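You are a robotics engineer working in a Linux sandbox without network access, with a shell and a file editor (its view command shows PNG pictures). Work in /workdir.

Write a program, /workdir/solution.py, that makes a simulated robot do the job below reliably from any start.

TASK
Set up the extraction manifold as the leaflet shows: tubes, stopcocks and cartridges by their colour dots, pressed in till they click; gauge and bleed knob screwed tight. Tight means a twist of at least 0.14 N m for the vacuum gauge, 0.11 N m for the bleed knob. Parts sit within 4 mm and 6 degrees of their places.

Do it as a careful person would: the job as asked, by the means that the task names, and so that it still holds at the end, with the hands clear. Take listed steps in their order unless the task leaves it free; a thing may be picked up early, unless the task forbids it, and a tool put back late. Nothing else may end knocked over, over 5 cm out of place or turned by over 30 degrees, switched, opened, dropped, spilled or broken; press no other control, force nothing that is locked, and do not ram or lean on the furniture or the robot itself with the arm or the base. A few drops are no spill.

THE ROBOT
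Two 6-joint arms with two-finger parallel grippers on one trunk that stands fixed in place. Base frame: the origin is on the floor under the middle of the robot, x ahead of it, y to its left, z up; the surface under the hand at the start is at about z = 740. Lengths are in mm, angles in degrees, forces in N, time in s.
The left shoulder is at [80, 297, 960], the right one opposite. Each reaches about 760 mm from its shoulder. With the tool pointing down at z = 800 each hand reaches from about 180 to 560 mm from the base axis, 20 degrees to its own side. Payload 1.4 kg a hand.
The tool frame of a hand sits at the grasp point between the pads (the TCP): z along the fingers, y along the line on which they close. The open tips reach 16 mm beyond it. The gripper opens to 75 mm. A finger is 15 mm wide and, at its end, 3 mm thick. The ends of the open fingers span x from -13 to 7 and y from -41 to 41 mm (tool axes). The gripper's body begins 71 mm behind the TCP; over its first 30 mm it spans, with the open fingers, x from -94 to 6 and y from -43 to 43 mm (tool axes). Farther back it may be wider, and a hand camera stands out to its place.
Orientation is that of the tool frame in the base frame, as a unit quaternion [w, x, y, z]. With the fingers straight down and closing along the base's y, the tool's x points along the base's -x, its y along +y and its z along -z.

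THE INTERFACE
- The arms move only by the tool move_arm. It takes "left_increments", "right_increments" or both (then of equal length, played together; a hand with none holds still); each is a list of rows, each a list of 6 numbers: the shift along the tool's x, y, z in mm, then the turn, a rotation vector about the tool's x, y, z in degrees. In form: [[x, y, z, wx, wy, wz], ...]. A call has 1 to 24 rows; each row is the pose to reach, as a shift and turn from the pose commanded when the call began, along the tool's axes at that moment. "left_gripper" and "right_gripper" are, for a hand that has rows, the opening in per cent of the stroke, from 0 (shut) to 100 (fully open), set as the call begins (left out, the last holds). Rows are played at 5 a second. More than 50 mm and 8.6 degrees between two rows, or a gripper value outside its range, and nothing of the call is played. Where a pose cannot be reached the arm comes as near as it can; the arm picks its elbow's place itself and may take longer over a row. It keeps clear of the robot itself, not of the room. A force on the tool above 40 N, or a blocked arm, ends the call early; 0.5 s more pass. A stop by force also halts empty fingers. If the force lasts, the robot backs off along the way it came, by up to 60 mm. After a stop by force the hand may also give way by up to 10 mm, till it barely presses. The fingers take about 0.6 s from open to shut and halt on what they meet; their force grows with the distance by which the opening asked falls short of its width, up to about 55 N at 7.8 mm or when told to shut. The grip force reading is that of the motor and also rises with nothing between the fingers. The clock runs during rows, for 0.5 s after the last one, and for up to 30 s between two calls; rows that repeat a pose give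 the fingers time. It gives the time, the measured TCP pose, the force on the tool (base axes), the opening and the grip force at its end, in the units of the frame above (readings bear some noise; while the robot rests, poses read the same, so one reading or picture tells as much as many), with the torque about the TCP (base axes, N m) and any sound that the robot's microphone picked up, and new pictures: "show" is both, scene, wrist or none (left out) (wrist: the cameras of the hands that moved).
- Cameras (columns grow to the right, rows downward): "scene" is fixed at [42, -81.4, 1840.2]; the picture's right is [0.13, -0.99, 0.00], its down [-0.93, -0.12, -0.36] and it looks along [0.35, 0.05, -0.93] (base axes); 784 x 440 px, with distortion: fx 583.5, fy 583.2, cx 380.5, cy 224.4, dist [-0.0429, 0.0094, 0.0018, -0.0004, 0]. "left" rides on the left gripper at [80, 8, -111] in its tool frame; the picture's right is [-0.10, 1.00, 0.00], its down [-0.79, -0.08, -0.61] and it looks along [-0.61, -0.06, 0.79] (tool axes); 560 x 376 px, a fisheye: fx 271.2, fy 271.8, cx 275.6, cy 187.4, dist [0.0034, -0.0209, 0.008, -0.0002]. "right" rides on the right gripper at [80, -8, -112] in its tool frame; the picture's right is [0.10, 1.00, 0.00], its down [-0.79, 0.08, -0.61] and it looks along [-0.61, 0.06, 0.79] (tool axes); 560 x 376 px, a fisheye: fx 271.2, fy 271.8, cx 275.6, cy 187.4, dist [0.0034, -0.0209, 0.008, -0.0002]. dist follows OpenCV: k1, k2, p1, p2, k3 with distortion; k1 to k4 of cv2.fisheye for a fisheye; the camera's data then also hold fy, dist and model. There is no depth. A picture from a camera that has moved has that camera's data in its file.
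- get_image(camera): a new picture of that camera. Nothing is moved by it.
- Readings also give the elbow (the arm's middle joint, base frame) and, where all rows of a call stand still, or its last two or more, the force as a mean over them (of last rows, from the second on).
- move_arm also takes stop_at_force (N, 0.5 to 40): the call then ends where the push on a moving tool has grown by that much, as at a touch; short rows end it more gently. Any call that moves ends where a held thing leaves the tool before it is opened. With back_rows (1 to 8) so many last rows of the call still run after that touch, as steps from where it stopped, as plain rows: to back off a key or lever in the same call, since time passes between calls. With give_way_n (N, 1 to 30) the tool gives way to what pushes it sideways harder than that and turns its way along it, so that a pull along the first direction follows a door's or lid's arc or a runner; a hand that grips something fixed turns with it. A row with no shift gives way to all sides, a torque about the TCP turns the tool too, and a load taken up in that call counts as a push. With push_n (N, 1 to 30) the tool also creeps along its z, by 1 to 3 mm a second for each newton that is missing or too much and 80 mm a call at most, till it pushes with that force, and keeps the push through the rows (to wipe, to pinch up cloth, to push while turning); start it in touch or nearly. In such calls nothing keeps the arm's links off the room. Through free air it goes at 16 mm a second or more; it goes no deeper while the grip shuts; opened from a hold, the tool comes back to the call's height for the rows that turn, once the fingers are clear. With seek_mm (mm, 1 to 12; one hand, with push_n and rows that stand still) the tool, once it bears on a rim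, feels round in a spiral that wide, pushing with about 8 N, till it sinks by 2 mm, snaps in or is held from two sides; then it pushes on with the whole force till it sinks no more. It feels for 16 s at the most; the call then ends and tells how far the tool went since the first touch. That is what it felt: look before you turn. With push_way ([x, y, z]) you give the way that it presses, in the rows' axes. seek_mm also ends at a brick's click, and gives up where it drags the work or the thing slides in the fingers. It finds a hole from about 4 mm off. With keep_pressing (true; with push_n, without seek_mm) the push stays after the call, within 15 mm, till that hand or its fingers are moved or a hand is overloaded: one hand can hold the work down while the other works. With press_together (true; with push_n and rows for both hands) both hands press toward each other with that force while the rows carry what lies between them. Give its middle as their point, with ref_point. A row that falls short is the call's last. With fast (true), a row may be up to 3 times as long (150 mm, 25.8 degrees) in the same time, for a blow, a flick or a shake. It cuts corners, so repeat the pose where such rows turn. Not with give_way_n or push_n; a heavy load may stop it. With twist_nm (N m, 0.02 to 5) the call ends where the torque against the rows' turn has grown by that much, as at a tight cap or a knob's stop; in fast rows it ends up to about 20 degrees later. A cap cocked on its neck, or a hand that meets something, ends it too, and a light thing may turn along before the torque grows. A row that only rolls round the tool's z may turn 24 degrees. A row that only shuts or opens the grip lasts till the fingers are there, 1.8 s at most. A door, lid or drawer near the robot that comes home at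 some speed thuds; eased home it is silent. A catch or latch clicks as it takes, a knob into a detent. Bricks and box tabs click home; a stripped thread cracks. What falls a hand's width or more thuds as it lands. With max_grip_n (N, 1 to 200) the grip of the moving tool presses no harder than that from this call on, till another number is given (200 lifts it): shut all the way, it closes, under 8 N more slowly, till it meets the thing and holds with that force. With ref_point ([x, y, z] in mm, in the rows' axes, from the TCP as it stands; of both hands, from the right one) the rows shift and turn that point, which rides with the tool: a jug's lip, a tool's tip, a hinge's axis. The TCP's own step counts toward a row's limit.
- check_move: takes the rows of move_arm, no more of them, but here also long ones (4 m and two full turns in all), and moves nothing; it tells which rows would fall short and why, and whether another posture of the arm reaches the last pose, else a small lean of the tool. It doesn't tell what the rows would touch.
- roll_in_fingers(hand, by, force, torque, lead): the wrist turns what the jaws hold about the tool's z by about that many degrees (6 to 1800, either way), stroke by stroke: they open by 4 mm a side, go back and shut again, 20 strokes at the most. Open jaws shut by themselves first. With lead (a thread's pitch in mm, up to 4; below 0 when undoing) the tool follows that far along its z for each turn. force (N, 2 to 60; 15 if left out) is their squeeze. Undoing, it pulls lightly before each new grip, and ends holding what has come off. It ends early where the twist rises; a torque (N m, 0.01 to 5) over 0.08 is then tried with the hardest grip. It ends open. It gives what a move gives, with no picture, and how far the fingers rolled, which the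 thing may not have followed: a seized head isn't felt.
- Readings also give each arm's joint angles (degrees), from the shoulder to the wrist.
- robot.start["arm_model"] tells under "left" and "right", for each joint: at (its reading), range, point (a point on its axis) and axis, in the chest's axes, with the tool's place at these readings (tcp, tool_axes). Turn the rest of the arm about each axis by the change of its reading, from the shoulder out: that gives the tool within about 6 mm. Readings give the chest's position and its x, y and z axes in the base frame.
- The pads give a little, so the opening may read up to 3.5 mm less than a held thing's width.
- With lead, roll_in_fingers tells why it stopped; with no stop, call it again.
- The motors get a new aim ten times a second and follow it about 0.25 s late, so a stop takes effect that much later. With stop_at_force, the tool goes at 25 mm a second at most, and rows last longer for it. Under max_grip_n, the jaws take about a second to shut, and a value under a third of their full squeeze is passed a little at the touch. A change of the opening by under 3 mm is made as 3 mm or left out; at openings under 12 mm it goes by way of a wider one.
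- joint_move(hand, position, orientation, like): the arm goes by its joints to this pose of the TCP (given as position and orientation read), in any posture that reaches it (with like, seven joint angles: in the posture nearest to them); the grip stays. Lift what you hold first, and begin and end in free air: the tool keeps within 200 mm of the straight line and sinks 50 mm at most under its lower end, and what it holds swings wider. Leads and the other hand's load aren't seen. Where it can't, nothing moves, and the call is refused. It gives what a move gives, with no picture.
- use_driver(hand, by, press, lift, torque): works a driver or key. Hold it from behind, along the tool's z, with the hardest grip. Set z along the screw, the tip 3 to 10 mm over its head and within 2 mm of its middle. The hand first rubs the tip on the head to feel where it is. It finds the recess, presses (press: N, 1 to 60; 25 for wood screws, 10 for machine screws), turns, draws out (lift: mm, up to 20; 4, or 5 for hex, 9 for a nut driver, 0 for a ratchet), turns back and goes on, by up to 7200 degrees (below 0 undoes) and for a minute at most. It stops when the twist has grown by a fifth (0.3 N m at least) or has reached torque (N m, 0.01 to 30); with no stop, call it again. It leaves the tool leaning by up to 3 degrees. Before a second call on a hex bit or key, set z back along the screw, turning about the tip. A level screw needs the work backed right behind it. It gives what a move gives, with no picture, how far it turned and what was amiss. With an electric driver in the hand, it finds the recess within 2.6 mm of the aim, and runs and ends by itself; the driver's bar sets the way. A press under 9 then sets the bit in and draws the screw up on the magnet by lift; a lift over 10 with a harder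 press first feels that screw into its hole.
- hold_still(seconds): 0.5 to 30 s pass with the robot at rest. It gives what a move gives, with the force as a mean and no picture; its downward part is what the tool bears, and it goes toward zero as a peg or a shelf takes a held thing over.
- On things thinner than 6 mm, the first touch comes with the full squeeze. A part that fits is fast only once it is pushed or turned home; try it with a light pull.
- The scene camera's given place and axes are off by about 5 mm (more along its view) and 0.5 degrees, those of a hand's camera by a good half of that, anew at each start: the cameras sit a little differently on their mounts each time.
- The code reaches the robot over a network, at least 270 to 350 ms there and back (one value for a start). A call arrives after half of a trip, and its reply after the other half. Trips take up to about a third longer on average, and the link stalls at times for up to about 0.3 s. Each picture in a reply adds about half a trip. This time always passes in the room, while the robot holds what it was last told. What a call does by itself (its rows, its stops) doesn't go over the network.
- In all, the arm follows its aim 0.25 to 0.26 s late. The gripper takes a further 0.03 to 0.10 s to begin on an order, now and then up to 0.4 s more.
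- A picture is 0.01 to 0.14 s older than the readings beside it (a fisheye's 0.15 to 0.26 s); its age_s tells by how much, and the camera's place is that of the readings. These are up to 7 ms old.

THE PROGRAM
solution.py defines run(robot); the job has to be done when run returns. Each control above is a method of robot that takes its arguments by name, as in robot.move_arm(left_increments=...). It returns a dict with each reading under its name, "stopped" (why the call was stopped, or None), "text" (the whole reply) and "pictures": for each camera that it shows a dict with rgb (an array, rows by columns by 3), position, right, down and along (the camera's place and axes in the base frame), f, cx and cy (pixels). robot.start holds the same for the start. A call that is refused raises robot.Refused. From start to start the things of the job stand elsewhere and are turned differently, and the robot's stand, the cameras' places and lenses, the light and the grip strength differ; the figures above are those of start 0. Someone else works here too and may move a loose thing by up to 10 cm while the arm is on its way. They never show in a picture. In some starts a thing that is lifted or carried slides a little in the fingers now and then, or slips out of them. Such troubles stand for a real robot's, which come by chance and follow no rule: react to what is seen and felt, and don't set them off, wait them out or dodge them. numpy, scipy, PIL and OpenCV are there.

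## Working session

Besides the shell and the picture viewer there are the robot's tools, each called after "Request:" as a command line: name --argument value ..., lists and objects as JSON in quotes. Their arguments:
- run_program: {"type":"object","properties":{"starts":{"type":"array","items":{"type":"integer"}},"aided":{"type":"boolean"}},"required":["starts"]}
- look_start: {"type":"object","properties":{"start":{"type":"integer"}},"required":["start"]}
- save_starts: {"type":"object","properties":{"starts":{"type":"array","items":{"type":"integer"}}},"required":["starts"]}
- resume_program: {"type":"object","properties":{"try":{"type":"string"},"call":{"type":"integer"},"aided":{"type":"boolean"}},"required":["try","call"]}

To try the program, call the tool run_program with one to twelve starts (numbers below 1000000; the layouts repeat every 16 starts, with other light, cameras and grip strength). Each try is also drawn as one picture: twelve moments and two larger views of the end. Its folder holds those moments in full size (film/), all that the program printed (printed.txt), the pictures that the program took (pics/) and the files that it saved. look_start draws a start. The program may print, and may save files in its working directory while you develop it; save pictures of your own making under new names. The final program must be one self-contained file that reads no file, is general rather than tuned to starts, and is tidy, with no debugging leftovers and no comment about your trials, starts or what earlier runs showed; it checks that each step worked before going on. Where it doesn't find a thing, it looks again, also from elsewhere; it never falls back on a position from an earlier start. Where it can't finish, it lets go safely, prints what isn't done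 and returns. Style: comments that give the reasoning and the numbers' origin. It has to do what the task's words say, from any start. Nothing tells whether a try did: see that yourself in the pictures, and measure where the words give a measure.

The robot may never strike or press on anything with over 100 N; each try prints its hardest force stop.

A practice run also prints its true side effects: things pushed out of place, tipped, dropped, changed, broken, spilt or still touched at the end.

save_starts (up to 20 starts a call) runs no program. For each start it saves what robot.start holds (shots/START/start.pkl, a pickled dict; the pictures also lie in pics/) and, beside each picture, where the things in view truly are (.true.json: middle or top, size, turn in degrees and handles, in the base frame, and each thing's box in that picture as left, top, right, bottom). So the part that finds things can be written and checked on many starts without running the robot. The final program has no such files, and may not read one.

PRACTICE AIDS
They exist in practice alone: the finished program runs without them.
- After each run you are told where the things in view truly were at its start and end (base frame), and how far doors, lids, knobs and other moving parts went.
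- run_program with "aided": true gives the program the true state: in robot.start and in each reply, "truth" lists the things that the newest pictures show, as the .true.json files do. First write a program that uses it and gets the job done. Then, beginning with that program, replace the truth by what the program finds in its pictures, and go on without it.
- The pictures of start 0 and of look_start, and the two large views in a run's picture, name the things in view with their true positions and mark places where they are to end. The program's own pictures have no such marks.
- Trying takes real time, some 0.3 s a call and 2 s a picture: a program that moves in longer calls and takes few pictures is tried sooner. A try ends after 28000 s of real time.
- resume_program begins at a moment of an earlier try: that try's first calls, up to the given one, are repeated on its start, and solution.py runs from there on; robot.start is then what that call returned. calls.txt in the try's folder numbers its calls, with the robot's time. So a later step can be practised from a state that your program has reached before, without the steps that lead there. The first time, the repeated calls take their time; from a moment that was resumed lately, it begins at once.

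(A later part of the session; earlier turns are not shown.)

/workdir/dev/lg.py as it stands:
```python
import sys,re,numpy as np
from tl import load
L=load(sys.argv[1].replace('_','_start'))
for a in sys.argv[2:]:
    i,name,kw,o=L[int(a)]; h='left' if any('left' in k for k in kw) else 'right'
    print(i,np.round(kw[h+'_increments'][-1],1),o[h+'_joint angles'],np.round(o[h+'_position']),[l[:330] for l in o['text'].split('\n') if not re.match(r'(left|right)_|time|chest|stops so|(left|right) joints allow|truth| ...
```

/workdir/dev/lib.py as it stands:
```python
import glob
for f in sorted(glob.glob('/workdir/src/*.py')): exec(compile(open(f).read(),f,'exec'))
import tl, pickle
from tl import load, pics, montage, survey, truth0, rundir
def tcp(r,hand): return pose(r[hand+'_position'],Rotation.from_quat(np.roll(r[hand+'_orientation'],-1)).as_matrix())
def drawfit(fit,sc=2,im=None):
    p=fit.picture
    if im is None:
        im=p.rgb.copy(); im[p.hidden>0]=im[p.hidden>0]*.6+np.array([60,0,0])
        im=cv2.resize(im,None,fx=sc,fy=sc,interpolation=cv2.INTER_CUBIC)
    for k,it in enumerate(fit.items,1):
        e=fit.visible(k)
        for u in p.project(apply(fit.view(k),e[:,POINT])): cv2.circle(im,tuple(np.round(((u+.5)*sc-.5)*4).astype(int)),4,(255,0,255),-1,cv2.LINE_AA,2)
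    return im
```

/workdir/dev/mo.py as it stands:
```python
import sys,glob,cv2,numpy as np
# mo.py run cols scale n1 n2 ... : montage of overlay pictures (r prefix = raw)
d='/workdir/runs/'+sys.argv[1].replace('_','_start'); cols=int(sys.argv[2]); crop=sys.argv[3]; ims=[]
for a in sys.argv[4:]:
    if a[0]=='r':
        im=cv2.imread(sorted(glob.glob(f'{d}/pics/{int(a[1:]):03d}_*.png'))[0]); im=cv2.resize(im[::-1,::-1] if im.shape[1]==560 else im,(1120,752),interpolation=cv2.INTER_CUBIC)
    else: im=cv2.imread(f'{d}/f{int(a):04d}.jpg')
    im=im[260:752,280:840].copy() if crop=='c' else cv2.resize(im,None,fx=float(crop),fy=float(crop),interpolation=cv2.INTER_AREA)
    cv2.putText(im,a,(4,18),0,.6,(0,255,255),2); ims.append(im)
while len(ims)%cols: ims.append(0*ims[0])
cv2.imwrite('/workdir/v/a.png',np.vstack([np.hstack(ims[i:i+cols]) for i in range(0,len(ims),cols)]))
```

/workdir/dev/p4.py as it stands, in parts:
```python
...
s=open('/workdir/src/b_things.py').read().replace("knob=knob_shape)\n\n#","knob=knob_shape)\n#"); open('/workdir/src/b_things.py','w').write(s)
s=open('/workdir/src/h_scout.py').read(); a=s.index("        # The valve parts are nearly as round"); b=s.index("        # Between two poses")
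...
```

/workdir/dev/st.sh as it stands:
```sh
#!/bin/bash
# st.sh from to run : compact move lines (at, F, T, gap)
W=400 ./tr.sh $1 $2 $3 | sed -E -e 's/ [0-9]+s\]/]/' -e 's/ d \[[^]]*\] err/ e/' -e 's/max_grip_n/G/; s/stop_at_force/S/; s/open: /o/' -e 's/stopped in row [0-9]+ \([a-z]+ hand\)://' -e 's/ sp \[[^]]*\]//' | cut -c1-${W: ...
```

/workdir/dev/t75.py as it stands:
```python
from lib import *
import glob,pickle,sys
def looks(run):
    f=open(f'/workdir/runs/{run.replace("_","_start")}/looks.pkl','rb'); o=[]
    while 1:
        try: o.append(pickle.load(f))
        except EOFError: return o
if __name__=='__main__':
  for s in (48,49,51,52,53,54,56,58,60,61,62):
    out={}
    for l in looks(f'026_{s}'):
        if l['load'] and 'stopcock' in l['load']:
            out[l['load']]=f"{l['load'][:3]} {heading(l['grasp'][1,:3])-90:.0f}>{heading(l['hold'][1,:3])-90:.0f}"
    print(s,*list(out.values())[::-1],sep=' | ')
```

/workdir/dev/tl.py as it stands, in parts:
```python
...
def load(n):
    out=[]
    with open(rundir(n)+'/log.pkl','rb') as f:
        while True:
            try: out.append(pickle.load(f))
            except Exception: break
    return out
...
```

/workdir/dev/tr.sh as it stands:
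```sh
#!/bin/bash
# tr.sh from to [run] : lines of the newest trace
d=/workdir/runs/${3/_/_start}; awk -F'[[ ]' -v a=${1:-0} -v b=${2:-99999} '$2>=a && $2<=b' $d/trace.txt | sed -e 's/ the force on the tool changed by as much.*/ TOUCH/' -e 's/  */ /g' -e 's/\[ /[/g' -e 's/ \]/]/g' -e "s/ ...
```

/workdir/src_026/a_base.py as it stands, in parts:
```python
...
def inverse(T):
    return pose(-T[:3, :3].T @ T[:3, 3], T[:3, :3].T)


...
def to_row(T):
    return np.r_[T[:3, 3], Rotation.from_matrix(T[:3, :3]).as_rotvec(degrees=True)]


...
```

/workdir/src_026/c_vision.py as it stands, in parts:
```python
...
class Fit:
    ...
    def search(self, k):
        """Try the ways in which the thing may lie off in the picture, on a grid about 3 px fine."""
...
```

View /workdir/v/a.png

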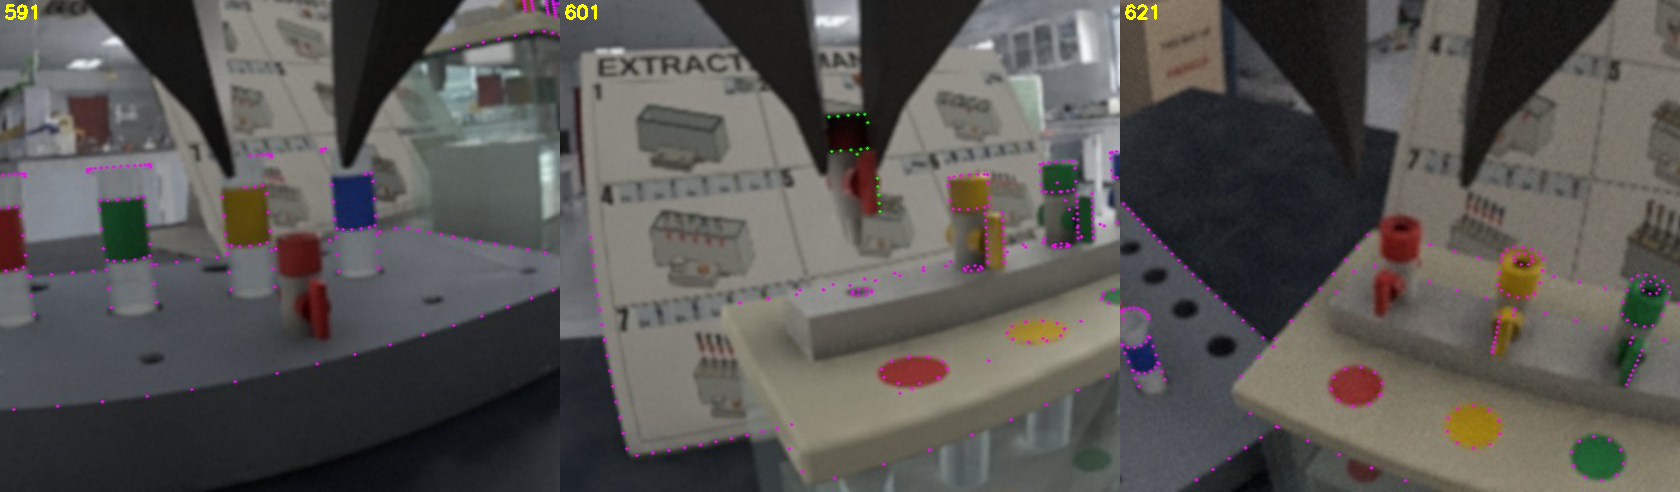

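```bash
cd /workdir/dev; cat > t76.py <<'E'
import re,glob,sys,numpy as np
# presses that began high: offset and force by step
num=lambda s: np.array(s.split(),float)
for d in sorted(glob.glob(f'/workdir/runs/{sys.argv[1]}_start*')):
    name=None; seq=None; z=None
    def flush():
        global seq
        if seq and len(seq)>3:
            hi=[o[2] for o,F,s in seq if F>5][:1]
            if hi and hi[0]>(5.5 if 'cartr' in name else 2.5) or not any(s for o,F,s in seq):
                print(d[-2:],n0,hand,name,' '.join(f"{o[0]:.0f},{o[1]:.0f},{o[2]:.1f}:{F:.0f}{'*'*s}" for o,F,s in seq))
        seq=None
    for l in open(d+'/trace.txt'):
        m=re.search(r'>> put (.*)@lid',l)
        if m: flush(); name=m[1]; base=None
        elif '>>' in l: flush(); name=None
        elif name and '] look' in l: flush(); base=None; seq=[]; n0=l[1:].split()[0]
        elif name and '] offset' in l:
            if len(seq)<2: base=z-num(re.search(r'offset \[(.*?)\]',l)[1]); seq=[(z-base,0,0)]
        elif name:
            m=re.search(r'\] ([lr]) .* at \[(.*?)\] F \[(.*?)\]',l)
            if m:
                hand=m[1]; z=num(m[2]); F=num(m[3])
                if base is not None and 'stop_at' not in l: seq.append((z-base,F[2],'snap' in l))
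E
python t76.py 026
```

```text
48 461 r purple stopcock -0,-0,8.7:0 0,0,4.7:10 -1,-1,2.1:-1 -2,-2,-0.8:5 -2,-2,-1.8:12 -3,-3,-2.9:15 -3,-3,-4.0:15* -5,-3,-6.1:21 -1,-3,-3.0:14 -0,-2,-1.2:5 2,-1,0.4:-3
48 550 l yellow stopcock 0,0,8.2:0 0,-0,6.7:5 0,-0,6.1:2 -3,1,-0.6:8 -4,2,-1.6:9 -5,2,-3.0:14 -5,2,-4.4:13* -5,3,-6.2:20 -3,2,-3.5:11 -2,1,-1.3:3 -2,2,-0.2:3
48 578 l red stopcock 0,-0,9.7:0 -0,0,5.6:8 0,-0,5.6:2 -2,3,-0.2:7 -2,3,-1.2:8 -2,4,-3.4:14* -2,3,-4.1:16 -2,3,-2.3:11 -1,2,-0.6:1
48 638 l blue cartridge 0,-0,10.5:0 0,-0,7.4:4 -0,0,6.2:6 -0,1,4.5:5 -2,2,1.6:12 -2,3,-0.8:15 -2,3,-1.9:16 -3,4,-5.5:20 -2,5,-9.6:21* -2,6,-13.7:21 -2,3,-5.9:17 -1,1,-1.4:7 1,-0,0.5:0
49 536 l blue stopcock 0,-0,11.3:0 -0,1,5.6:8 0,1,5.5:7 -0,1,5.0:9 -0,2,4.2:10 -2,1,3.0:16 -2,2,1.9:16 -3,4,-0.0:20 -4,4,-1.5:24 -12,12,-10.5:21 -11,11,-6.9:13 -9,10,-4.6:3 -9,9,21.7:-2 0,0,29.6:-2
49 554 l blue stopcock -1,1,7.1:0 0,0,3.7:0 -0,-3,0.7:-0 -1,-3,-1.1:10 -1,-2,-1.6:11 -2,-2,-2.7:16 -2,-3,-3.0:18 -3,-1,-4.6:20 -5,0,-7.6:22 -5,2,-9.8:24 -6,2,-14.2:24 -6,4,-16.1:29 -8,5,-18.6:34 -10,8,-22.6:36 -10,8,-20.6:27 -10,6,-14.5:23 -7,5,-10.7:15 -7,4,-8.1:6 -6,3,-6.7:2 -6,3,22.7:0 -1,0,18.4:0
49 579 l blue stopcock 1,-2,8.4:0 1,-0,3.6:1 -0,-1,-0.1:-0 -4,3,-6.4:3 -6,3,-8.4:12 -3,1,-6.2:5 -1,-3,-1.4:-1
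51 550 l green stopcock -0,-0,8.3:0 1,-1,6.7:6 -2,2,1.4:0 -3,1,-1.8:10 -4,1,-4.1:9* -6,2,-6.5:13 -3,0,-1.7:6 -1,0,0.4:-2
51 601 l red stopcock 0,-0,10.2:0 1,0,6.5:6 -3,1,0.0:3 -5,-0,-2.3:7 -6,1,-4.9:10 -7,0,-6.4:15 -8,1,-9.8:17 -6,0,-3.8:11 -3,-0,0.6:1
52 628 l green stopcock 1,-1,10.4:0 0,-1,6.5:7 -0,-1,6.5:3 -1,-0,5.3:11 -1,-1,4.6:10 -2,0,3.3:15 -3,2,1.8:20 -4,2,0.4:20 -4,2,-0.4:24 -4,2,-1.8:26 -4,3,-5.2:26 -3,1,1.6:19 -2,-1,4.5:14 0,-4,6.9:6 8,-9,11.9:0 7,-9,21.9:-1 -0,0,17.6:1
52 798 l green cartridge -0,1,9.7:0 -0,0,6.6:4 0,1,5.7:7 0,2,5.0:7 0,3,3.1:12 -0,4,1.7:14 -1,4,-0.2:16 -2,6,-2.6:18 -2,6,-7.4:20* -2,6,-9.7:24 -1,3,-4.1:19 -1,-0,-1.3:7 -0,-1,0.1:2
53 722 l blue cartridge 0,-0,11.9:0 -0,1,5.9:6 -0,1,5.3:3 -2,2,3.5:7 -2,3,0.7:14 -1,4,0.0:13 -2,4,-1.8:15 -3,5,-6.6:18* -3,5,-8.4:22 -3,2,-4.2:15 -2,1,-1.1:6 -1,0,0.5:2
53 751 l green cartridge 0,-0,10.9:0 -0,0,6.6:6 0,1,5.9:5 0,2,4.9:9 -0,2,3.3:10 -1,2,1.1:14 -2,3,-0.6:17 -3,4,-3.4:18 -3,5,-7.1:20* -4,5,-11.5:23 -3,3,-5.8:20 -1,0,-2.2:8 -1,-0,-0.3:7 -0,-1,1.2:-4
53 782 l yellow cartridge 1,0,9.5:0 0,1,7.1:4 0,1,6.0:6 -0,1,5.3:8 -1,2,3.2:12 -1,3,1.4:12 -2,4,-0.7:17 -1,4,-3.9:17* -3,5,-6.8:21 -2,2,-3.2:15 -0,1,-0.3:4 -0,0,0.8:1
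53 813 l red cartridge -0,-0,12.0:0 0,0,6.3:8 0,1,5.8:3 -1,1,3.8:11 -1,2,3.1:10 -2,3,1.2:14 -2,3,-1.4:12 -2,4,-5.1:18* -3,5,-7.4:22 -2,3,-3.1:14 -0,1,-0.4:4 -0,0,0.6:-0
54 745 l red cartridge 0,0,10.7:0 0,0,6.2:7 0,0,5.7:3 -2,2,2.5:11 -2,2,1.5:10 -2,3,-0.8:16 -2,3,-2.1:15 -2,5,-8.5:16* -3,5,-10.6:21 -2,2,-5.3:17 -1,0,-1.4:9 1,0,0.6:-2
58 510 l green stopcock -0,-0,9.1:0 -0,-1,5.4:5 -1,1,0.9:-1 -3,2,-2.3:8 -2,2,-2.9:12 -3,2,-4.3:14 -4,2,-5.5:17 -5,2,-8.2:19* -6,3,-11.8:24 -4,1,-5.8:17 -1,1,-2.5:4 -1,1,-1.4:3
58 568 l red stopcock -0,-1,9.1:0 -0,-1,6.1:6 -2,2,0.5:-2 -3,2,-1.7:11 -3,2,-2.1:10 -4,2,-4.0:15* -4,2,-4.7:17 -2,1,-1.8:6 0,1,-0.6:-0
60 538 r green stopcock 0,-0,10.6:0 0,-0,6.0:8 -2,-2,1.4:0 -2,-2,-0.7:8 -2,-3,-1.3:12 -2,-3,-2.3:16 -3,-3,-3.1:19 -3,-5,-3.7:17 -5,-5,-7.2:21* -6,-5,-8.9:24 -3,-5,-4.9:18 -1,-3,-2.5:9 -1,-2,-0.9:2
61 710 l green cartridge 1,0,9.2:0 -0,0,7.7:8 0,1,7.7:7 0,2,7.0:8 0,2,6.4:13 0,4,6.0:15 -1,4,4.8:18 -2,5,2.8:20 -3,4,1.2:22 -3,5,-2.2:22 -3,6,-3.7:29 -2,4,-0.1:23 -1,2,4.9:17 -0,0,7.2:9 -0,-2,9.0:-1 -0,-2,22.2:-1 1,-2,21.6:-1
61 731 l green cartridge 0,0,11.4:0 -0,-1,6.5:5 1,1,5.8:6 1,1,4.8:9 -0,1,3.6:10 -0,2,1.8:12 -1,3,-2.8:14* -2,3,-4.2:19 -1,1,-1.7:9 -1,-0,-0.2:2
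61 758 l yellow cartridge -0,-1,9.7:0 0,0,6.2:6 1,1,5.8:5 0,1,4.5:10 1,2,4.0:10 -1,3,1.7:14 -1,4,0.9:16 -1,4,-2.4:14* -2,5,-5.0:19 -1,2,-2.4:13 -1,-1,-0.4:1
61 787 l red cartridge 0,0,10.6:0 -0,0,5.6:8 -0,1,5.3:8 0,2,4.5:9 -0,2,4.1:9 -1,4,2.1:15 -1,4,0.7:17 -1,5,-2.6:16* -2,4,-4.0:21 -2,2,-1.4:13 -0,-0,0.6:1
62 483 l blue stopcock 1,1,11.1:0 2,-1,6.3:2 3,-0,5.4:10 2,-1,4.5:5 0,0,1.3:16 0,0,1.0:13 -2,1,-2.2:17 -2,1,-3.9:21 -2,1,-4.6:23 -4,0,-9.8:23 -4,0,-12.3:26 -1,2,-4.1:23 2,1,1.0:14 3,-0,4.6:10 7,-4,13.3:0 8,-5,21.8:1 0,0,17.5:-0
62 679 l green cartridge -1,0,10.0:0 -0,0,7.0:6 -1,0,5.6:9 -3,2,2.9:6 -4,3,-0.5:13 -5,4,-2.2:15 -6,5,-5.6:17 -6,5,-8.2:18 -6,6,-11.6:22* -7,7,-17.5:22 -6,6,-10.7:20 -4,4,-5.3:15 -3,2,-1.1:4 -3,1,0.2:-0
62 742 l red cartridge -0,0,9.6:0 -0,1,6.2:6 -0,1,5.5:4 -0,2,3.3:7 -2,3,0.5:10 -2,3,-1.4:17 -2,3,-4.5:13* -4,4,-7.2:18 -2,2,-2.9:13 -0,1,0.0:-0
```

```bash
cd /workdir/dev; cat > t77.py <<'E'
from t75 import *
np.set_printoptions(precision=1,suppress=True)
import re
for d in sorted(glob.glob('/workdir/runs/02[346]_start*')):
    run=d.split('/')[-1].replace('start','')
    try: L=looks(run)
    except FileNotFoundError: continue
    tr={int(l[1:].split()[0]):l for l in open(d+'/trace.txt') if '] look' in l}
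    for l in L:
        if l['load']:
            r=to_row(inverse(l['grasp'])@l['hold']); foot=np.linalg.norm(r[:3])
            t=tr[l['n']].split('HELD')[1].strip()
            if foot>3 and l['load'] not in('rack','lid') or t=='?': print(run,l['n'],l['load'],f'{foot:.1f}',t)
E
python t77.py
```

```text
023_15 803 blue cartridge 3.0 [ 1.  -0.2  0.4 -0.1 -2.7 -0. ] 33 0.75
023_3 86 gauge 1.5 ?
023_3 94 gauge 1.5 ?
023_3 102 gauge 5.5 [ 4.3 -0.   1.5 -0.3 -1.9  0. ] 26 0.62
023_8 325 blue tube 3.2 [-0.2  0.1  0.   0.1 -2.   0. ] 25 0.86
023_8 508 blue stopcock 0.0 ?
023_8 510 blue stopcock 0.0 ?
023_8 652 blue cartridge 2.9 ?
023_8 662 blue cartridge 2.9 ?
023_8 682 blue cartridge 1.8 ?
024_12 139 knob 0.0 ?
024_3 556 green stopcock 4.5 [ 0.8 -0.1  4.   0.1 -2.3 -3.1] 23 0.85
024_3 724 green cartridge 3.9 [-1.1 -0.9 -0.6 -1.6  2.8  0.1] 30 0.6
024_3 759 yellow cartridge 3.5 [-1.4 -0.9 -1.1 -1.   2.   0. ] 30 0.6
024_3 769 yellow cartridge 3.4 [-1.3 -0.7 -0.9 -0.9  2.3  0. ] 25 0.5
024_33 548 plug 0.0 ?
024_34 150 knob 4.2 [  0.2  -0.3  -0.8 -10.1  -1.3  -0. ] 22 0.67
024_34 152 knob 4.0 [ 0.  -0.2 -0.8 -9.8 -0.6 -0. ] 21 0.64
024_34 154 knob 4.2 [  0.2  -0.1  -0.7 -10.5  -0.   -0. ] 22 0.67
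024_34 410 purple cartridge 5.4 [-0.7 -0.3 -0.5  0.3  3.9 -0.1] 45 0.85
024_34 416 purple cartridge 3.4 [-0.3 -0.4  1.3 -2.2 -0.8 -0.1] 26 0.51
024_34 425 purple cartridge 3.4 ?
024_34 433 purple cartridge 3.4 ?
024_36 386 purple cartridge 3.9 [-1.  -0.1  0.1  0.6  2.5 -0. ] 13 0.46
024_38 421 purple cartridge 0.0 ?
024_38 423 purple cartridge 0.0 ?
024_43 522 purple stopcock 0.3 ?
024_43 546 blue stopcock 0.4 ?
024_46 412 blue stopcock 0.0 ?
024_46 414 blue stopcock 0.0 ?
026_48 605 purple cartridge 1.2 ?
026_49 534 blue stopcock 0.0 ?
026_49 536 blue stopcock 4.0 [-2.8 -0.6 -0.8 -0.5  1.8 11.8] 14 0.44
026_49 552 blue stopcock 4.0 ?
026_49 554 blue stopcock 4.0 ?
026_49 579 blue stopcock 4.0 ?
026_50 445 blue tube 4.3 [-0.8  0.1 -2.2  0.4 -2.8 -0. ] 16 0.55
026_51 103 gauge 0.0 ?
026_51 285 purple tube 3.4 [ 0.2 -0.   0.6  0.2 -1.9 -0. ] 18 0.6
026_51 682 blue cartridge 3.1 [ 1.  -0.8 -0.9 -2.  -1.3  0. ] 24 0.51
026_51 684 blue cartridge 3.4 [ 3.  -0.8 -1.1 -2.   0.9  0. ] 28 0.58
026_52 406 purple cartridge 6.7 [-0.3  0.   0.1  0.6  5.8  0. ] 16 0.52
026_52 443 purple cartridge 16.0 [-4.9 -0.1  1.   0.2 13.3 -0. ] 26 0.59
026_54 268 purple tube 5.6 [-0.1  0.1 -4.2  0.1  2.3  0. ] 25 0.86
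026_56 277 purple tube 0.0 ?
026_56 279 purple tube 0.0 ?
026_56 676 blue cartridge 0.0 ?
026_58 510 green stopcock 0.6 ?
026_60 292 blue tube 4.7 [ 0.5 -0.2  3.1  0.1 -2.  -0. ] 19 0.7
026_62 370 purple cartridge 13.3 [  2.6  -0.2 -10.6  -0.3  -7.9  -0. ] 32 0.62
```

```bash
cd /workdir/dev; W=260 ./st.sh 426 450 026_50 | cut -c1-260; python lg.py 026_50 434 442 446 | cut -c1-600; cat ../src/d_arm.py | sed -n 1,75p
```

```text
[426] l 14 e [-1.3 1. 3.6] 0.5 at [439.3 -182.1 853.9] F [-0.7 0.6 3.3] T [13 7 1] gap 14.3 {S: 6}
[426] offset [-0.7 0.6 -0.3]
[426] offset [-0.7 0.6 -0.3]
[426] >> release off [-0.7 0.6 -0.3] tilt 0.5
[427] l 1 e [-1.1 0.3 1.] 0.0 at [438.8 -181.3 854.8] F [1.2 -1.9 -1.3] T [2 -3 0] gap 14.3 
[428] l 1 e [-1.5 0.6 0.5] 0.3 at [438.5 -180.9 854.4] F [1.5 -1. -1.2] T [1 2 -3] gap 32.3 {o32.0}
[429] l 9 e [1.1 -0.7 2.1] 0.4 at [439. -182.1 927.5] F [-0.1 -1.4 -0.1] T [-5 1 1] gap 32.3 
[429] CHECKPOINT fit_tube blue tube
[429] >> seize blue tube@tray[21. 48. 4.] right lean50 tilt0 h90
[430] l 23 e [-1. 1.5 0.4] 0.2 at [543.4 309.1 971.3] F [2.6 1.2 1.4] T [1 0 -3] gap 32.3 
[431] l 22 e [0.7 0.1 1.] 0.3 at [276.6 557.4 977.7] F [1. 0.3 0.4] T [0 0 1] gap 32.3 
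[432] r 23 e [-1.4 1.5 -2.8] 0.3 at [584.1 -272.1 949.6] F [-1.4 -0.5 -1.] T [-1 1 6] gap 29.6 
[433] r 19 e [0.6 -0.1 -0.8] 0.4 at [534.5 130.4 912.8] F [0.7 1.6 -0.2] T [-4 0 -2] gap 29.6 
[434] TROUBLE the right arm falls short
[434] >> seize blue tube@tray[21. 48. 4.] right lean55 tilt0 h90
[435] r 7 e [-0.2 -2.1 -0.7] 0.7 at [547.9 144. 877.6] F [0.8 0.5 1.3] T [-3 -1 3] gap 32.6 {o32.0}
[436] look r d [1.6 2.8 2.4 -0.3 0.1 0.4] tray:195/92 leaflet:29/88
[437] r 2 e [-0.7 0.4 -1.5] 0.4 at [547.2 146.6 867.7] F [2.1 1.4 0.6] T [0 2 -2] gap 32.6 
[438] r 3 e [0.9 0.2 2.1] 0.5 at [548.7 146.4 857.4] F [-2.8 -3. 0.4] T [-1 -2 -1] gap 32.6 
[439] r 6 e [0.6 1.2 -0.2] 0.4 at [548.6 147.3 837.] F [-3.6 -3.2 -0.2] T [0 0 3] gap 32.6 {S: 6}
[440] r 1 e [1. 1.2 1.5] 0.3 at [548.5 148. 838.7] F [-1.9 -0.5 1.1] T [4 3 -2] gap 15.1 {G: 200, o0.0}
[441] r 6 e [0.2 -0.8 -0.3] 0.2 at [548.6 147. 879.4] F [-1.3 -1.7 0.] T [-1 1 0] gap 15.1 
[441] >> put blue tube@rack[18. 0. 4.]
[442] TROUBLE the right arm falls short
[442] >> put blue tube@tray[-105. 0. 4.]
[443] TROUBLE the right arm falls short
[443] >> put blue tube@tray[21. 48. 4.]
[444] r 3 e [-1.6 -0.6 1.4] 0.4 at [547.9 145.2 879.5] F [0.7 0.9 0.5] T [-1 4 -1] gap 15.0 
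[445] look r d [1. -0. -0.5 -0.1 0.1 0.1] tray:188/89 leaflet:28/85 HELD [-0.8 0.1 -2.2 0.4 -2.8 -0.] 16 0.55
[446] TROUBLE the right arm falls short
[447] TROUBLE the right arm falls short
[447] >> put blue tube@tray[-105. 0. 4.]
[448] TROUBLE the right arm falls short
[448] >> put blue tube@tray[21. 48. 4.]
[449] TROUBLE the right arm falls short
[450] TROUBLE the right arm falls short
434 [11.8  2.9 37.9 -0.1 -0.2  0. ] [45.5, 76.2, 0.0, 15.3, 40.2, 95.8, 6.7] [540. 172. 884.] ['right hand out of reach, approached as far as the arm can: row 4 (row 4: the arm is stretched; short by 8.0 mm and 0.0 degrees)']
442 [-28.   -1.5 -20.    0.1  -0.    0.1] [49.1, 74.3, 0.0, 18.8, 37.3, 116.3, 20.6] [544. 168. 897.] ['right hand out of reach, approached as far as the arm can: row 3 (row 3: the arm is stretched; short by 13.0 mm and 0.0 degrees)']
446 [-1.5 -0.2  4.   0.2  2.5 -0.1] [49.0, 75.5, 0.0, 19.2, 36.2, 115.9, 20.7] [545. 169. 884.] ['right hand out of reach, approached as far as the arm can: row 3 (row 3: the arm is stretched; short by 4.0 mm and 2.0 degrees)']
# ---------------------------------------------------------------- the arm and its shape

# Lengths and ranges as in robot.start['arm_model'], without the third joint, which is fixed.
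# The elbow and the wrist's yaw stop short of the postures in which they lose a direction, and the
# roll short of its end by what its reading may be off.
SIDE = {'left': -1.0, 'right': 1.0}
LIMITS = np.array([[-148, 173], [-88, 118], [28, 175], [-88, 88], [12, 168], [-115, 115.0]])
UPPER_ARM, FOREARM, WRIST, HAND, OFFSET = 264.0, (245.0, 60.0), 74.0, 166.3, 44.0
STROKE, PAD_GIVE = 75.0, 4.0
# How hard each joint pulls toward its aim, in N m a radian, from pressing on fixed things.
STIFFNESS = np.array([400, 400, 350, 15, 10, 10])
# The play of the first joint to either side, from pictures taken after moves in both directions.
PLAY = 0.13


def shoulder(hand):
    return np.array([60, -300 * SIDE[hand], 960])


def camera_place(hand):
    return np.array([84, -8 * SIDE[hand], -117])


def links(hand, joints):
    """The frame after each joint, and the tool's."""
    side = SIDE[hand]
    return list(itertools.accumulate([
        spun(2, side * joints[0], shoulder(hand)), spun(1, joints[1], (20, 0, 0)),
        spun(1, joints[2] - 90, (0, 0, UPPER_ARM)), spun(1, joints[3], (FOREARM[0], 0, FOREARM[1])),
        spun(2, side * (90 - joints[4]), (WRIST, 0, 0)), spun(0, side * joints[5]),
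        spun(1, 90, (HAND, 0, -OFFSET))], np.matmul))


def posture(hand, T):
    """Joint angles for one tool pose or many, elbow up. Out of reach, the elbow comes out straight."""
    side = SIDE[hand]
    x, y, z = np.moveaxis(T[..., :3, 3] - HAND * T[..., :3, 2] - OFFSET * T[..., :3, 0] - shoulder(hand), -1, 0)
    swing = np.arctan2(y, x)
    axes = turn(2, -np.degrees(swing)) @ T[..., :3, :3]
    yaw = np.arcsin(np.clip(axes[..., 1, 2], -1, 1))
    pitch = np.arctan2(-axes[..., 2, 2], axes[..., 0, 2])
    roll = np.arctan2(axes[..., 1, 0], axes[..., 1, 1])
    out, up = np.hypot(x, y) - 20 - WRIST * np.cos(pitch), z + WRIST * np.sin(pitch)
    fore = np.hypot(*FOREARM)
    bend = np.arccos(np.clip((out ** 2 + up ** 2 - UPPER_ARM ** 2 - fore ** 2) / (2 * UPPER_ARM * fore), -1, 1))
    lift = np.arctan2(out, up) - np.arctan2(fore * np.sin(bend), UPPER_ARM + fore * np.cos(bend))
    elbow = bend + np.arctan2(*FOREARM[::-1])
    angles = side * swing, lift, elbow, pitch - lift - elbow + np.pi / 2, np.pi / 2 - side * yaw, side * roll
    return np.degrees(np.stack(angles, -1))


def leeway(joints):
    """How far each joint is from the nearer end of its range."""
    return np.minimum(joints - LIMITS[:, 0], LIMITS[:, 1] - joints)


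def joint_slopes(hand, joints):
    """How the tool shifts and turns, in its own axes, for a degree of each joint."""
    frames = links(hand, joints)
    axes = np.array([frame_[:3, k] for frame_, k in zip(frames, (2, 1, 1, 1, 2, 0))])
    axes[[0, 4, 5]] *= SIDE[hand] * np.array([[1], [-1], [1]])
    levers = frames[6][:3, 3] - np.array([frame_[:3, 3] for frame_ in frames[:6]])
    return np.hstack([np.radians(np.cross(axes, levers)) @ frames[6][:3, :3], axes @ frames[6][:3, :3]]).T


def stretch(hand, joints, wrench):
    """How far beyond its angle each joint has to aim for a force and a torque (N mm) in the tool's axes."""
    return np.degrees(np.r_[np.degrees(wrench[:3]), wrench[3:]] @ joint_slopes(hand, joints) / 1000 / STIFFNESS)


def straining(hand, T, force, point):
    """The aim at which a tool that is held at T pushes with a force, given in the base's axes, on a point."""
    joints, force = posture(hand, T), T[:3, :3].T @ force
    return links(hand, joints + stretch(hand, joints, np.r_[force, np.cross(point, force)]))[6]
```

```bash
cd /workdir/dev; W=200 ./st.sh 398 456 026_52 | grep -E "look|>>|TROUB|offset|TOUCH|G: 200" | cut -c1-200; python lg.py 026_52 445 | cut -c1-300; cat ../src/e_world.py
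```

```text
[398] l 1 e [-1.2 -1. -1.6] 0.4 at [654.3 461.1 757.3] F [-2.6 -0.8 0.2] T [1 -2 -1] gap 19.9 {G: 200, o0.0}
[399] >> put purple cartridge@bench[310. 86. 747.3]
[404] look l d [0.1 0.7 0.2 0. 0. -0.] tank:33/89 HELD [-0.6 -0. 0.1 -0.2 1.8 0.] 14 0.52
[406] look l d [-0.2 -0.3 0. 0. 0. 0.] tank:17/94 HELD [-0.3 0. 0.1 0.6 5.8 0.] 16 0.52
[408] offset [-0.2 -1. 3.1]
[409] offset [0.3 -0.8 2.4]
[410] offset [0.5 -0.7 2.4]
[411] l 4 e [0.1 1.1 5.9] 0.5 at [308.7 29.6 758.] F [-0.2 -0.4 -2.2] T [-1 5 1] gap 19.9 {S: 6}  TOUCH
[411] offset [-0.5 -0.2 1.5]
[411] offset [-0.5 -0.2 1.5]
[411] >> release off [-0.5 -0.2 1.5] tilt 0.8
[411] offset [-0.5 -0.2 1.5]
[413] >> seize purple cartridge@bench[309.5 85.7 747.3] left lean60 tilt0 h45
[417] look l d [-1. 1.6 -0.2 0. -0. 0.] rack:47/100 tank:39/89 purple_cartridge:50/94
[419] look l d [-0.2 -0.4 -0.1 0. 0. 0.] tank:35/81 purple_cartridge:51/96
[421] l 1 e [-0. -0.7 1.] 0.4 at [305.6 36.1 760.] F [-0.4 -0.2 0.2] T [1 0 1] gap 17.6 {G: 200, o0.0}
[422] >> put purple cartridge@tray[-105. 48. 4.]
[426] look l d [0.3 0.5 0.4 -0.1 0. 0.] leaflet:35/66 HELD [0.1 0.1 0. 0.1 0.6 0.] 20 0.4
[426] >> relocate tray
[426] >> inspect tray [417.1 308.2] missed 0
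[429] look l d [-0.3 -0.1 0. 0. -0. -0.1] rack:124/86 tank:151/87 tray:336/85 leaflet:36/75 HELD [0.8 -0. 0.2 0.2 -1.5 -0.] 34 0.68
[429] look l d [-0.1 0. 0.1 0. -0. -0.] rack:124/86 tank:151/87 tray:340/87 leaflet:36/75 HELD [0.8 -0. 0.2 0.2 -1.5 -0.] 34 0.68
[429] TROUBLE the tray was not seen where it had been
[429] >> put purple cartridge@tray[-105. 0. 4.]
[432] look l d [-0.8 0. 0. -0.1 -0.1 -0.1] tray:211/66 leaflet:21/60 HELD [0.4 -0.1 0.1 -0.3 -0.4 -0.] 26 0.52
[434] look l d [0.3 0.1 -0. 0. 0. 0.] tray:199/63 leaflet:20/62 HELD [-0.4 0.1 -0.3 0.4 1.2 0.] 26 0.57
[436] offset [1.2 -0. 29.2]
[437] offset [-1.1 1. 27.8]
[438] offset [0.6 -0.1 28.2]
[439] l 17 e [4.3 1.5 19.1] 2.0 at [394.8 410. 810.1] F [-0.2 0.7 -0.2] T [2 -5 -7] gap 17.6 {S: 6}  TOUCH
[440] offset [15. 7.1 12.9]
[440] offset [15. 7.1 12.9]
[443] look l d [0.9 -0.6 -1.2 -0. 0. 0.] tray:191/65 leaflet:20/67 HELD [-4.9 -0.1 1. 0.2 13.3 -0.] 26 0.59
[445] TROUBLE the left arm falls short
[445] >> put purple cartridge@tray[-105. 48. 4.]
[445] TROUBLE the purple cartridge lies badly in the hand
[445] >> put purple cartridge@bench[289.5 35.5 747.3]
[450] look l d [-0.9 -0.3 0.1 0. -0.1 0.] rack:85/78 tank:30/83 HELD [0.1 0.1 -0.1 0.2 0.2 -0.] 47 0.94
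[452] look l d [0.6 1. 0.1 0. -0. -0.] rack:55/77 tank:25/83 HELD [0.2 0.1 -0. 0.2 0.4 -0.] 47 0.96
[454] offset [0.7 -0.2 2.1]
[455] offset [-0.9 0.5 1.4]
[456] offset [0. 0.1 2.]
445 [ 3.5  1.4 -0.4 -0.3 -0.7  0.1] [-20.3, 26.7, 0.0, 166.8, -87.6, 85.9, 1.3] [400. 412. 835.] ['left hand out of reach, approached as far as the arm can: row 1 (row 1: joint 4 at its end (1 is at the shoulder); short by 5.0 mm and 1.0 degrees)']
# ---------------------------------------------------------------- the bench

# Where things of this job can lie: within the arms' reach, short of the next bench's kit.
AREA = ((160, 900), (-740, 680))
# The bench top, and the robot's plate, mast and arm columns out to where check_move refuses a pose.
FURNITURE = [block((0, 1500), (-1500, 1500), (BENCH - 200, BENCH - 1)), block((-150, 174), (-424, 424), (790, 855)),
             block((-150, 40), (-70, 70), (855, 1600))] + [rod(71, 855, 1010, *shoulder(hand)[:2]) for hand in HANDS]


class World:
    """All things, where they are believed to be."""

    def __init__(self):
        for kind in ('tank', 'rack', 'lid', 'leaflet', 'tray', 'stand', 'gauge', 'knob', 'plug'):
            setattr(self, kind, Thing(kind))
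        self.parts = {kind: [Thing(kind) for _ in COLOURS] for kind in TRAY_ROWS}
        self.things = [self.tank, self.rack, self.lid, self.leaflet, self.tray, self.stand, self.gauge,
                       self.knob, self.plug] + sum(self.parts.values(), [])
        self.stocked = False
        self.borders, self.mishaps = None, []

    def placed(self, without=()):
        """Things with a known place; one that fell from a hand has none."""
        return [t for t in self.things if t.pose is not None and t.holder is None and t not in without
                and not (t.astray and t.pose[2, 3] > BENCH + 30)]

    def riders(self, thing):
        return [t for t in self.things if t.seat is thing]

    def put(self, thing, T):
        """Give a thing a new pose; what stands in it goes along."""
        for rider in self.riders(thing) if thing.pose is not None else ():
            rider.pose = T @ inverse(thing.pose) @ rider.pose
        thing.pose = T

    def obstacles(self, without=(), more=()):
        return Solids(FURNITURE + [s for t in self.placed(without) for s in t.solids()] + list(more))

    def fallen(self):
        """The solids of things that fell from a hand, as high as they can have landed."""
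        return [s for t in self.things if t.astray for s in t.solids(raised(t.pose, min(0, BENCH + TANK_RIM - t.pose[2, 3])))]

    def ground(self, area, thing):
        """Points on which a thing may rest: the bench, and for one that fell also the large things."""
        points = np.stack(np.meshgrid(*[np.arange(*span, 4.0) for span in area], BENCH), -1).reshape(-1, 3)
        if thing.astray:
            large = [t for t in self.placed([thing, self.leaflet]) if t.kind not in RESTS]
            points[:, 2] = Solids([s for t in large for s in t.solids(clear=False)]).top(points)
        return points

    def sunk(self, thing):
        """How far a thing reaches down into the tank."""
        points = apply(inverse(self.tank.pose), skin(thing.solids())[:, :3])
        return np.max(TANK_RIM - points[(np.abs(points[:, :2]) < (111, 38)).all(1), 2], initial=0)

    def bad_luck(self, poses):
        """A cost for tool poses like those in which something went wrong, so that a new try differs."""
        return sum(4 * (np.linalg.norm((poses - T)[..., :3, 3], axis=-1) < 50)
                   * (np.linalg.norm((poses - T)[..., :3, :3], axis=(-2, -1)) < 0.5) for T in self.mishaps)

    def mark_borders(self):
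        solids = Solids([s for t in self.placed() for s in t.solids()])
        self.borders = solids.low.min(0)[:2], solids.high.max(0)[:2]

    def screens(self, without=(), more=()):
        return Solids(FURNITURE[1:] + [s for t in self.placed(without) for s in t.solids(clear=False)] + list(more))

    def edges(self, thing, without=()):
        """A thing's own edges, with those of the parts in it where these stand in plain view."""
        if thing is self.tray and not self.riders(thing):
            filled = [moved(pose((x, y, z)), Thing(kind).edges) for kind, (y, z, _) in TRAY_ROWS.items()
                      for x in TRAY_X[:5]]
            return np.vstack([thing.edges] + [edges[edges[:, 2] > 45] for edges in filled] * (not self.stocked))
        riders = [r for r in self.riders(thing) if r not in without and thing in (self.tray, self.lid)]
        return np.vstack([thing.edges] + [moved(inverse(thing.pose) @ r.pose, r.edges) for r in riders])
```

```bash
cd /workdir/dev; python mo.py 026_52 3 0.5 419 426 429 432 434 443; W=200 ./st.sh 435 442 026_52 | cut -c1-160
```

```text
[435] l 4 e [0.1 -0.8 0.] 0.7 at [390.5 407.6 826.8] F [-0.2 0. 0.1] T [4 1 2] gap 17.6 {S: 8}
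[436] l 2 e [0.8 -0. 0.2] 0.4 at [391.3 408.4 824.4] F [-0.3 0.6 -1.3] T [2 -2 2] gap 17.6 {S: 8}
[436] offset [1.2 -0. 29.2]
[437] l 1 e [-0.8 -0.3 -0.8] 0.4 at [389.3 409.2 822.9] F [-0.3 -0.5 -1.4] T [2 1 6] gap 17.6 {S: 8}
[437] offset [-1.1 1. 27.8]
[438] l 1 e [0.5 -0.1 0.2] 0.3 at [391. 408.3 823.4] F [-0.7 0. 0.5] T [1 1 1] gap 17.6 {S: 8}
[438] offset [0.6 -0.1 28.2]
[439] l 17 e [4.3 1.5 19.1] 2.0 at [394.8 410. 810.1] F [-0.2 0.7 -0.2] T [2 -5 -7] gap 17.6 {S: 6}  TOUCH
[440] l 10 e [11. 5.2 16.3] 4.7 at [401.7 413.8 807.1] F [-2.7 -0.2 7.2] T [5 6 0] gap 17.6 {S: 11}
[440] offset [15. 7.1 12.9]
[440] offset [15. 7.1 12.9]
[441] l 6 e [-0.8 -0.8 -1.6] 0.7 at [400.8 413. 832.7] F [-0.5 -0.3 -2.] T [3 -6 -1] gap 17.6 
[442] l 4 e [-0.7 0.7 0.1] 0.2 at [389.8 409.1 833.3] F [0. -0.3 -1.2] T [6 3 3] gap 17.6 
```

View /workdir/v/a.png

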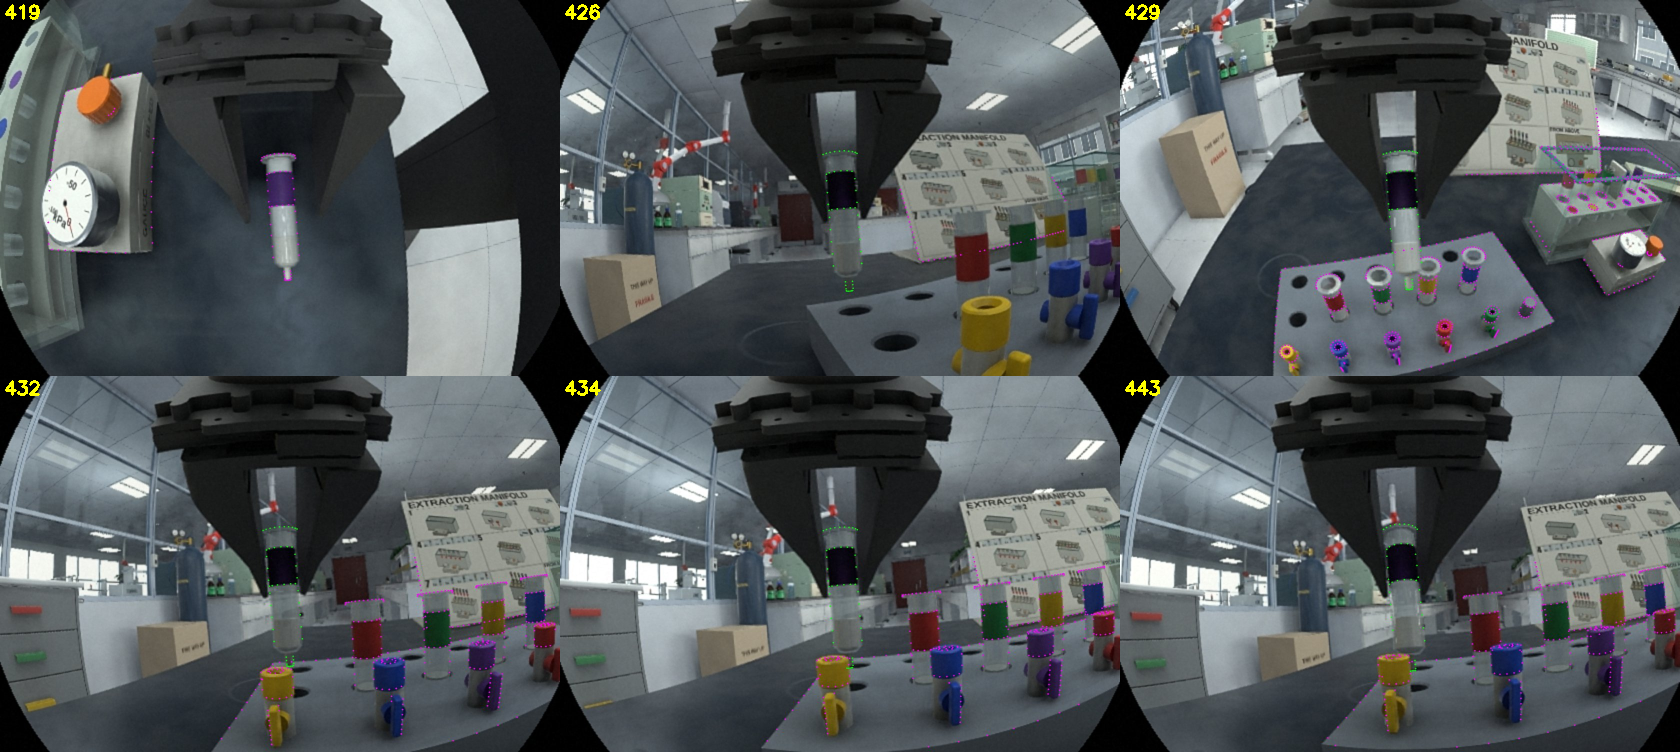

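```bash
cd /workdir/dev; python lg.py 024_3 504 505 | cut -c1-300; cat > t78.py <<'E'
# extremes of the read joints outside presses
import pickle,glob,numpy as np
for d in sorted(glob.glob('/workdir/runs/026_start*')):
    f=open(d+'/log.pkl','rb'); J=[]
    while 1:
        try: n,name,kw,o=pickle.load(f)
        except EOFError: break
        if name=='move_arm' and 'refused' not in o:
            h='left' if 'left_increments' in kw else 'right'; J.append(o[h+'_joint angles'] if h+'_joint angles' in o else o[[k for k in o if k.startswith(h+'_joint')][0]])
    J=np.array(J)[:,[0,1,3,4,5,6]]; print(d[-2:],J.min(0).round(),J.max(0).round(),(J[:,2]<39).sum())
E
python t78.py; python - <<'E'
import pickle
s=pickle.load(open('/workdir/shots/0/start.pkl','rb')); print([j['range'] for j in s['arm_model']['left']['joints']] if 'joints' in s['arm_model']['left'] else s['arm_model']['left'].keys())
E
```

```text
504 [-3.   3.1  9.8 -0.  -0.1  0. ] [46.6, 68.3, 0.0, 15.6, 51.7, 109.9, 23.8] [ 529. -136.  947.] ['left hand out of reach, approached as far as the arm can: row 4 (row 4: the arm is stretched; short by 3.0 mm and 0.0 degrees)']
505 [-13.9  -0.9 -12.6  -0.   -0.    0. ] [46.4, 67.8, 0.0, 15.3, 51.9, 109.9, 23.1] [ 530. -134.  953.] ['left hand out of reach, approached as far as the arm can: row 2 (row 2: the arm is stretched; short by 6.0 mm and 0.0 degrees)']
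48 [-52. -13.  34. -66.  51. -84.] [ 63.  75. 158.  85. 130. 101.] 2
49 [ -50.  -16.   32.  -41.   56. -106.] [ 66.  67. 162.  85. 104.  85.] 8
50 [-54. -16.  15. -22.  58. -92.] [ 62.  77. 142.  87. 141. 101.] 16
51 [ -51.   -4.   23.  -48.   36. -100.] [ 61.  76. 154.  83. 131. 104.] 33
52 [-51. -19.  28. -88.  44. -71.] [ 68.  74. 167.  87. 128. 108.] 17
53 [ -50.  -18.   26.  -58.   36. -111.] [ 68.  74. 150.  85. 116.  39.] 16
54 [-51. -14.  25. -60.  48. -91.] [ 69.  70. 148.  83. 132. 108.] 11
56 [ -50.   -8.   25.  -69.   31. -106.] [ 68.  72. 159.  86. 132.  88.] 26
58 [-50.  -4.  23. -37.  31. -93.] [ 54.  70. 151.  80. 131. 110.] 5
60 [-51. -14.  29. -52.  38. -99.] [ 62.  68. 152.  83. 128.  99.] 3
61 [-50.  -9.  30. -65.  53. -67.] [ 65.  68. 157.  87. 131.  96.] 7
62 [ -92.  -37.   18.  -37.   34. -104.] [ 67.  80. 147.  88. 130. 100.] 40
dict_keys(['at', 'range', 'point', 'axis', 'slides', 'tcp', 'tool_axes'])
```

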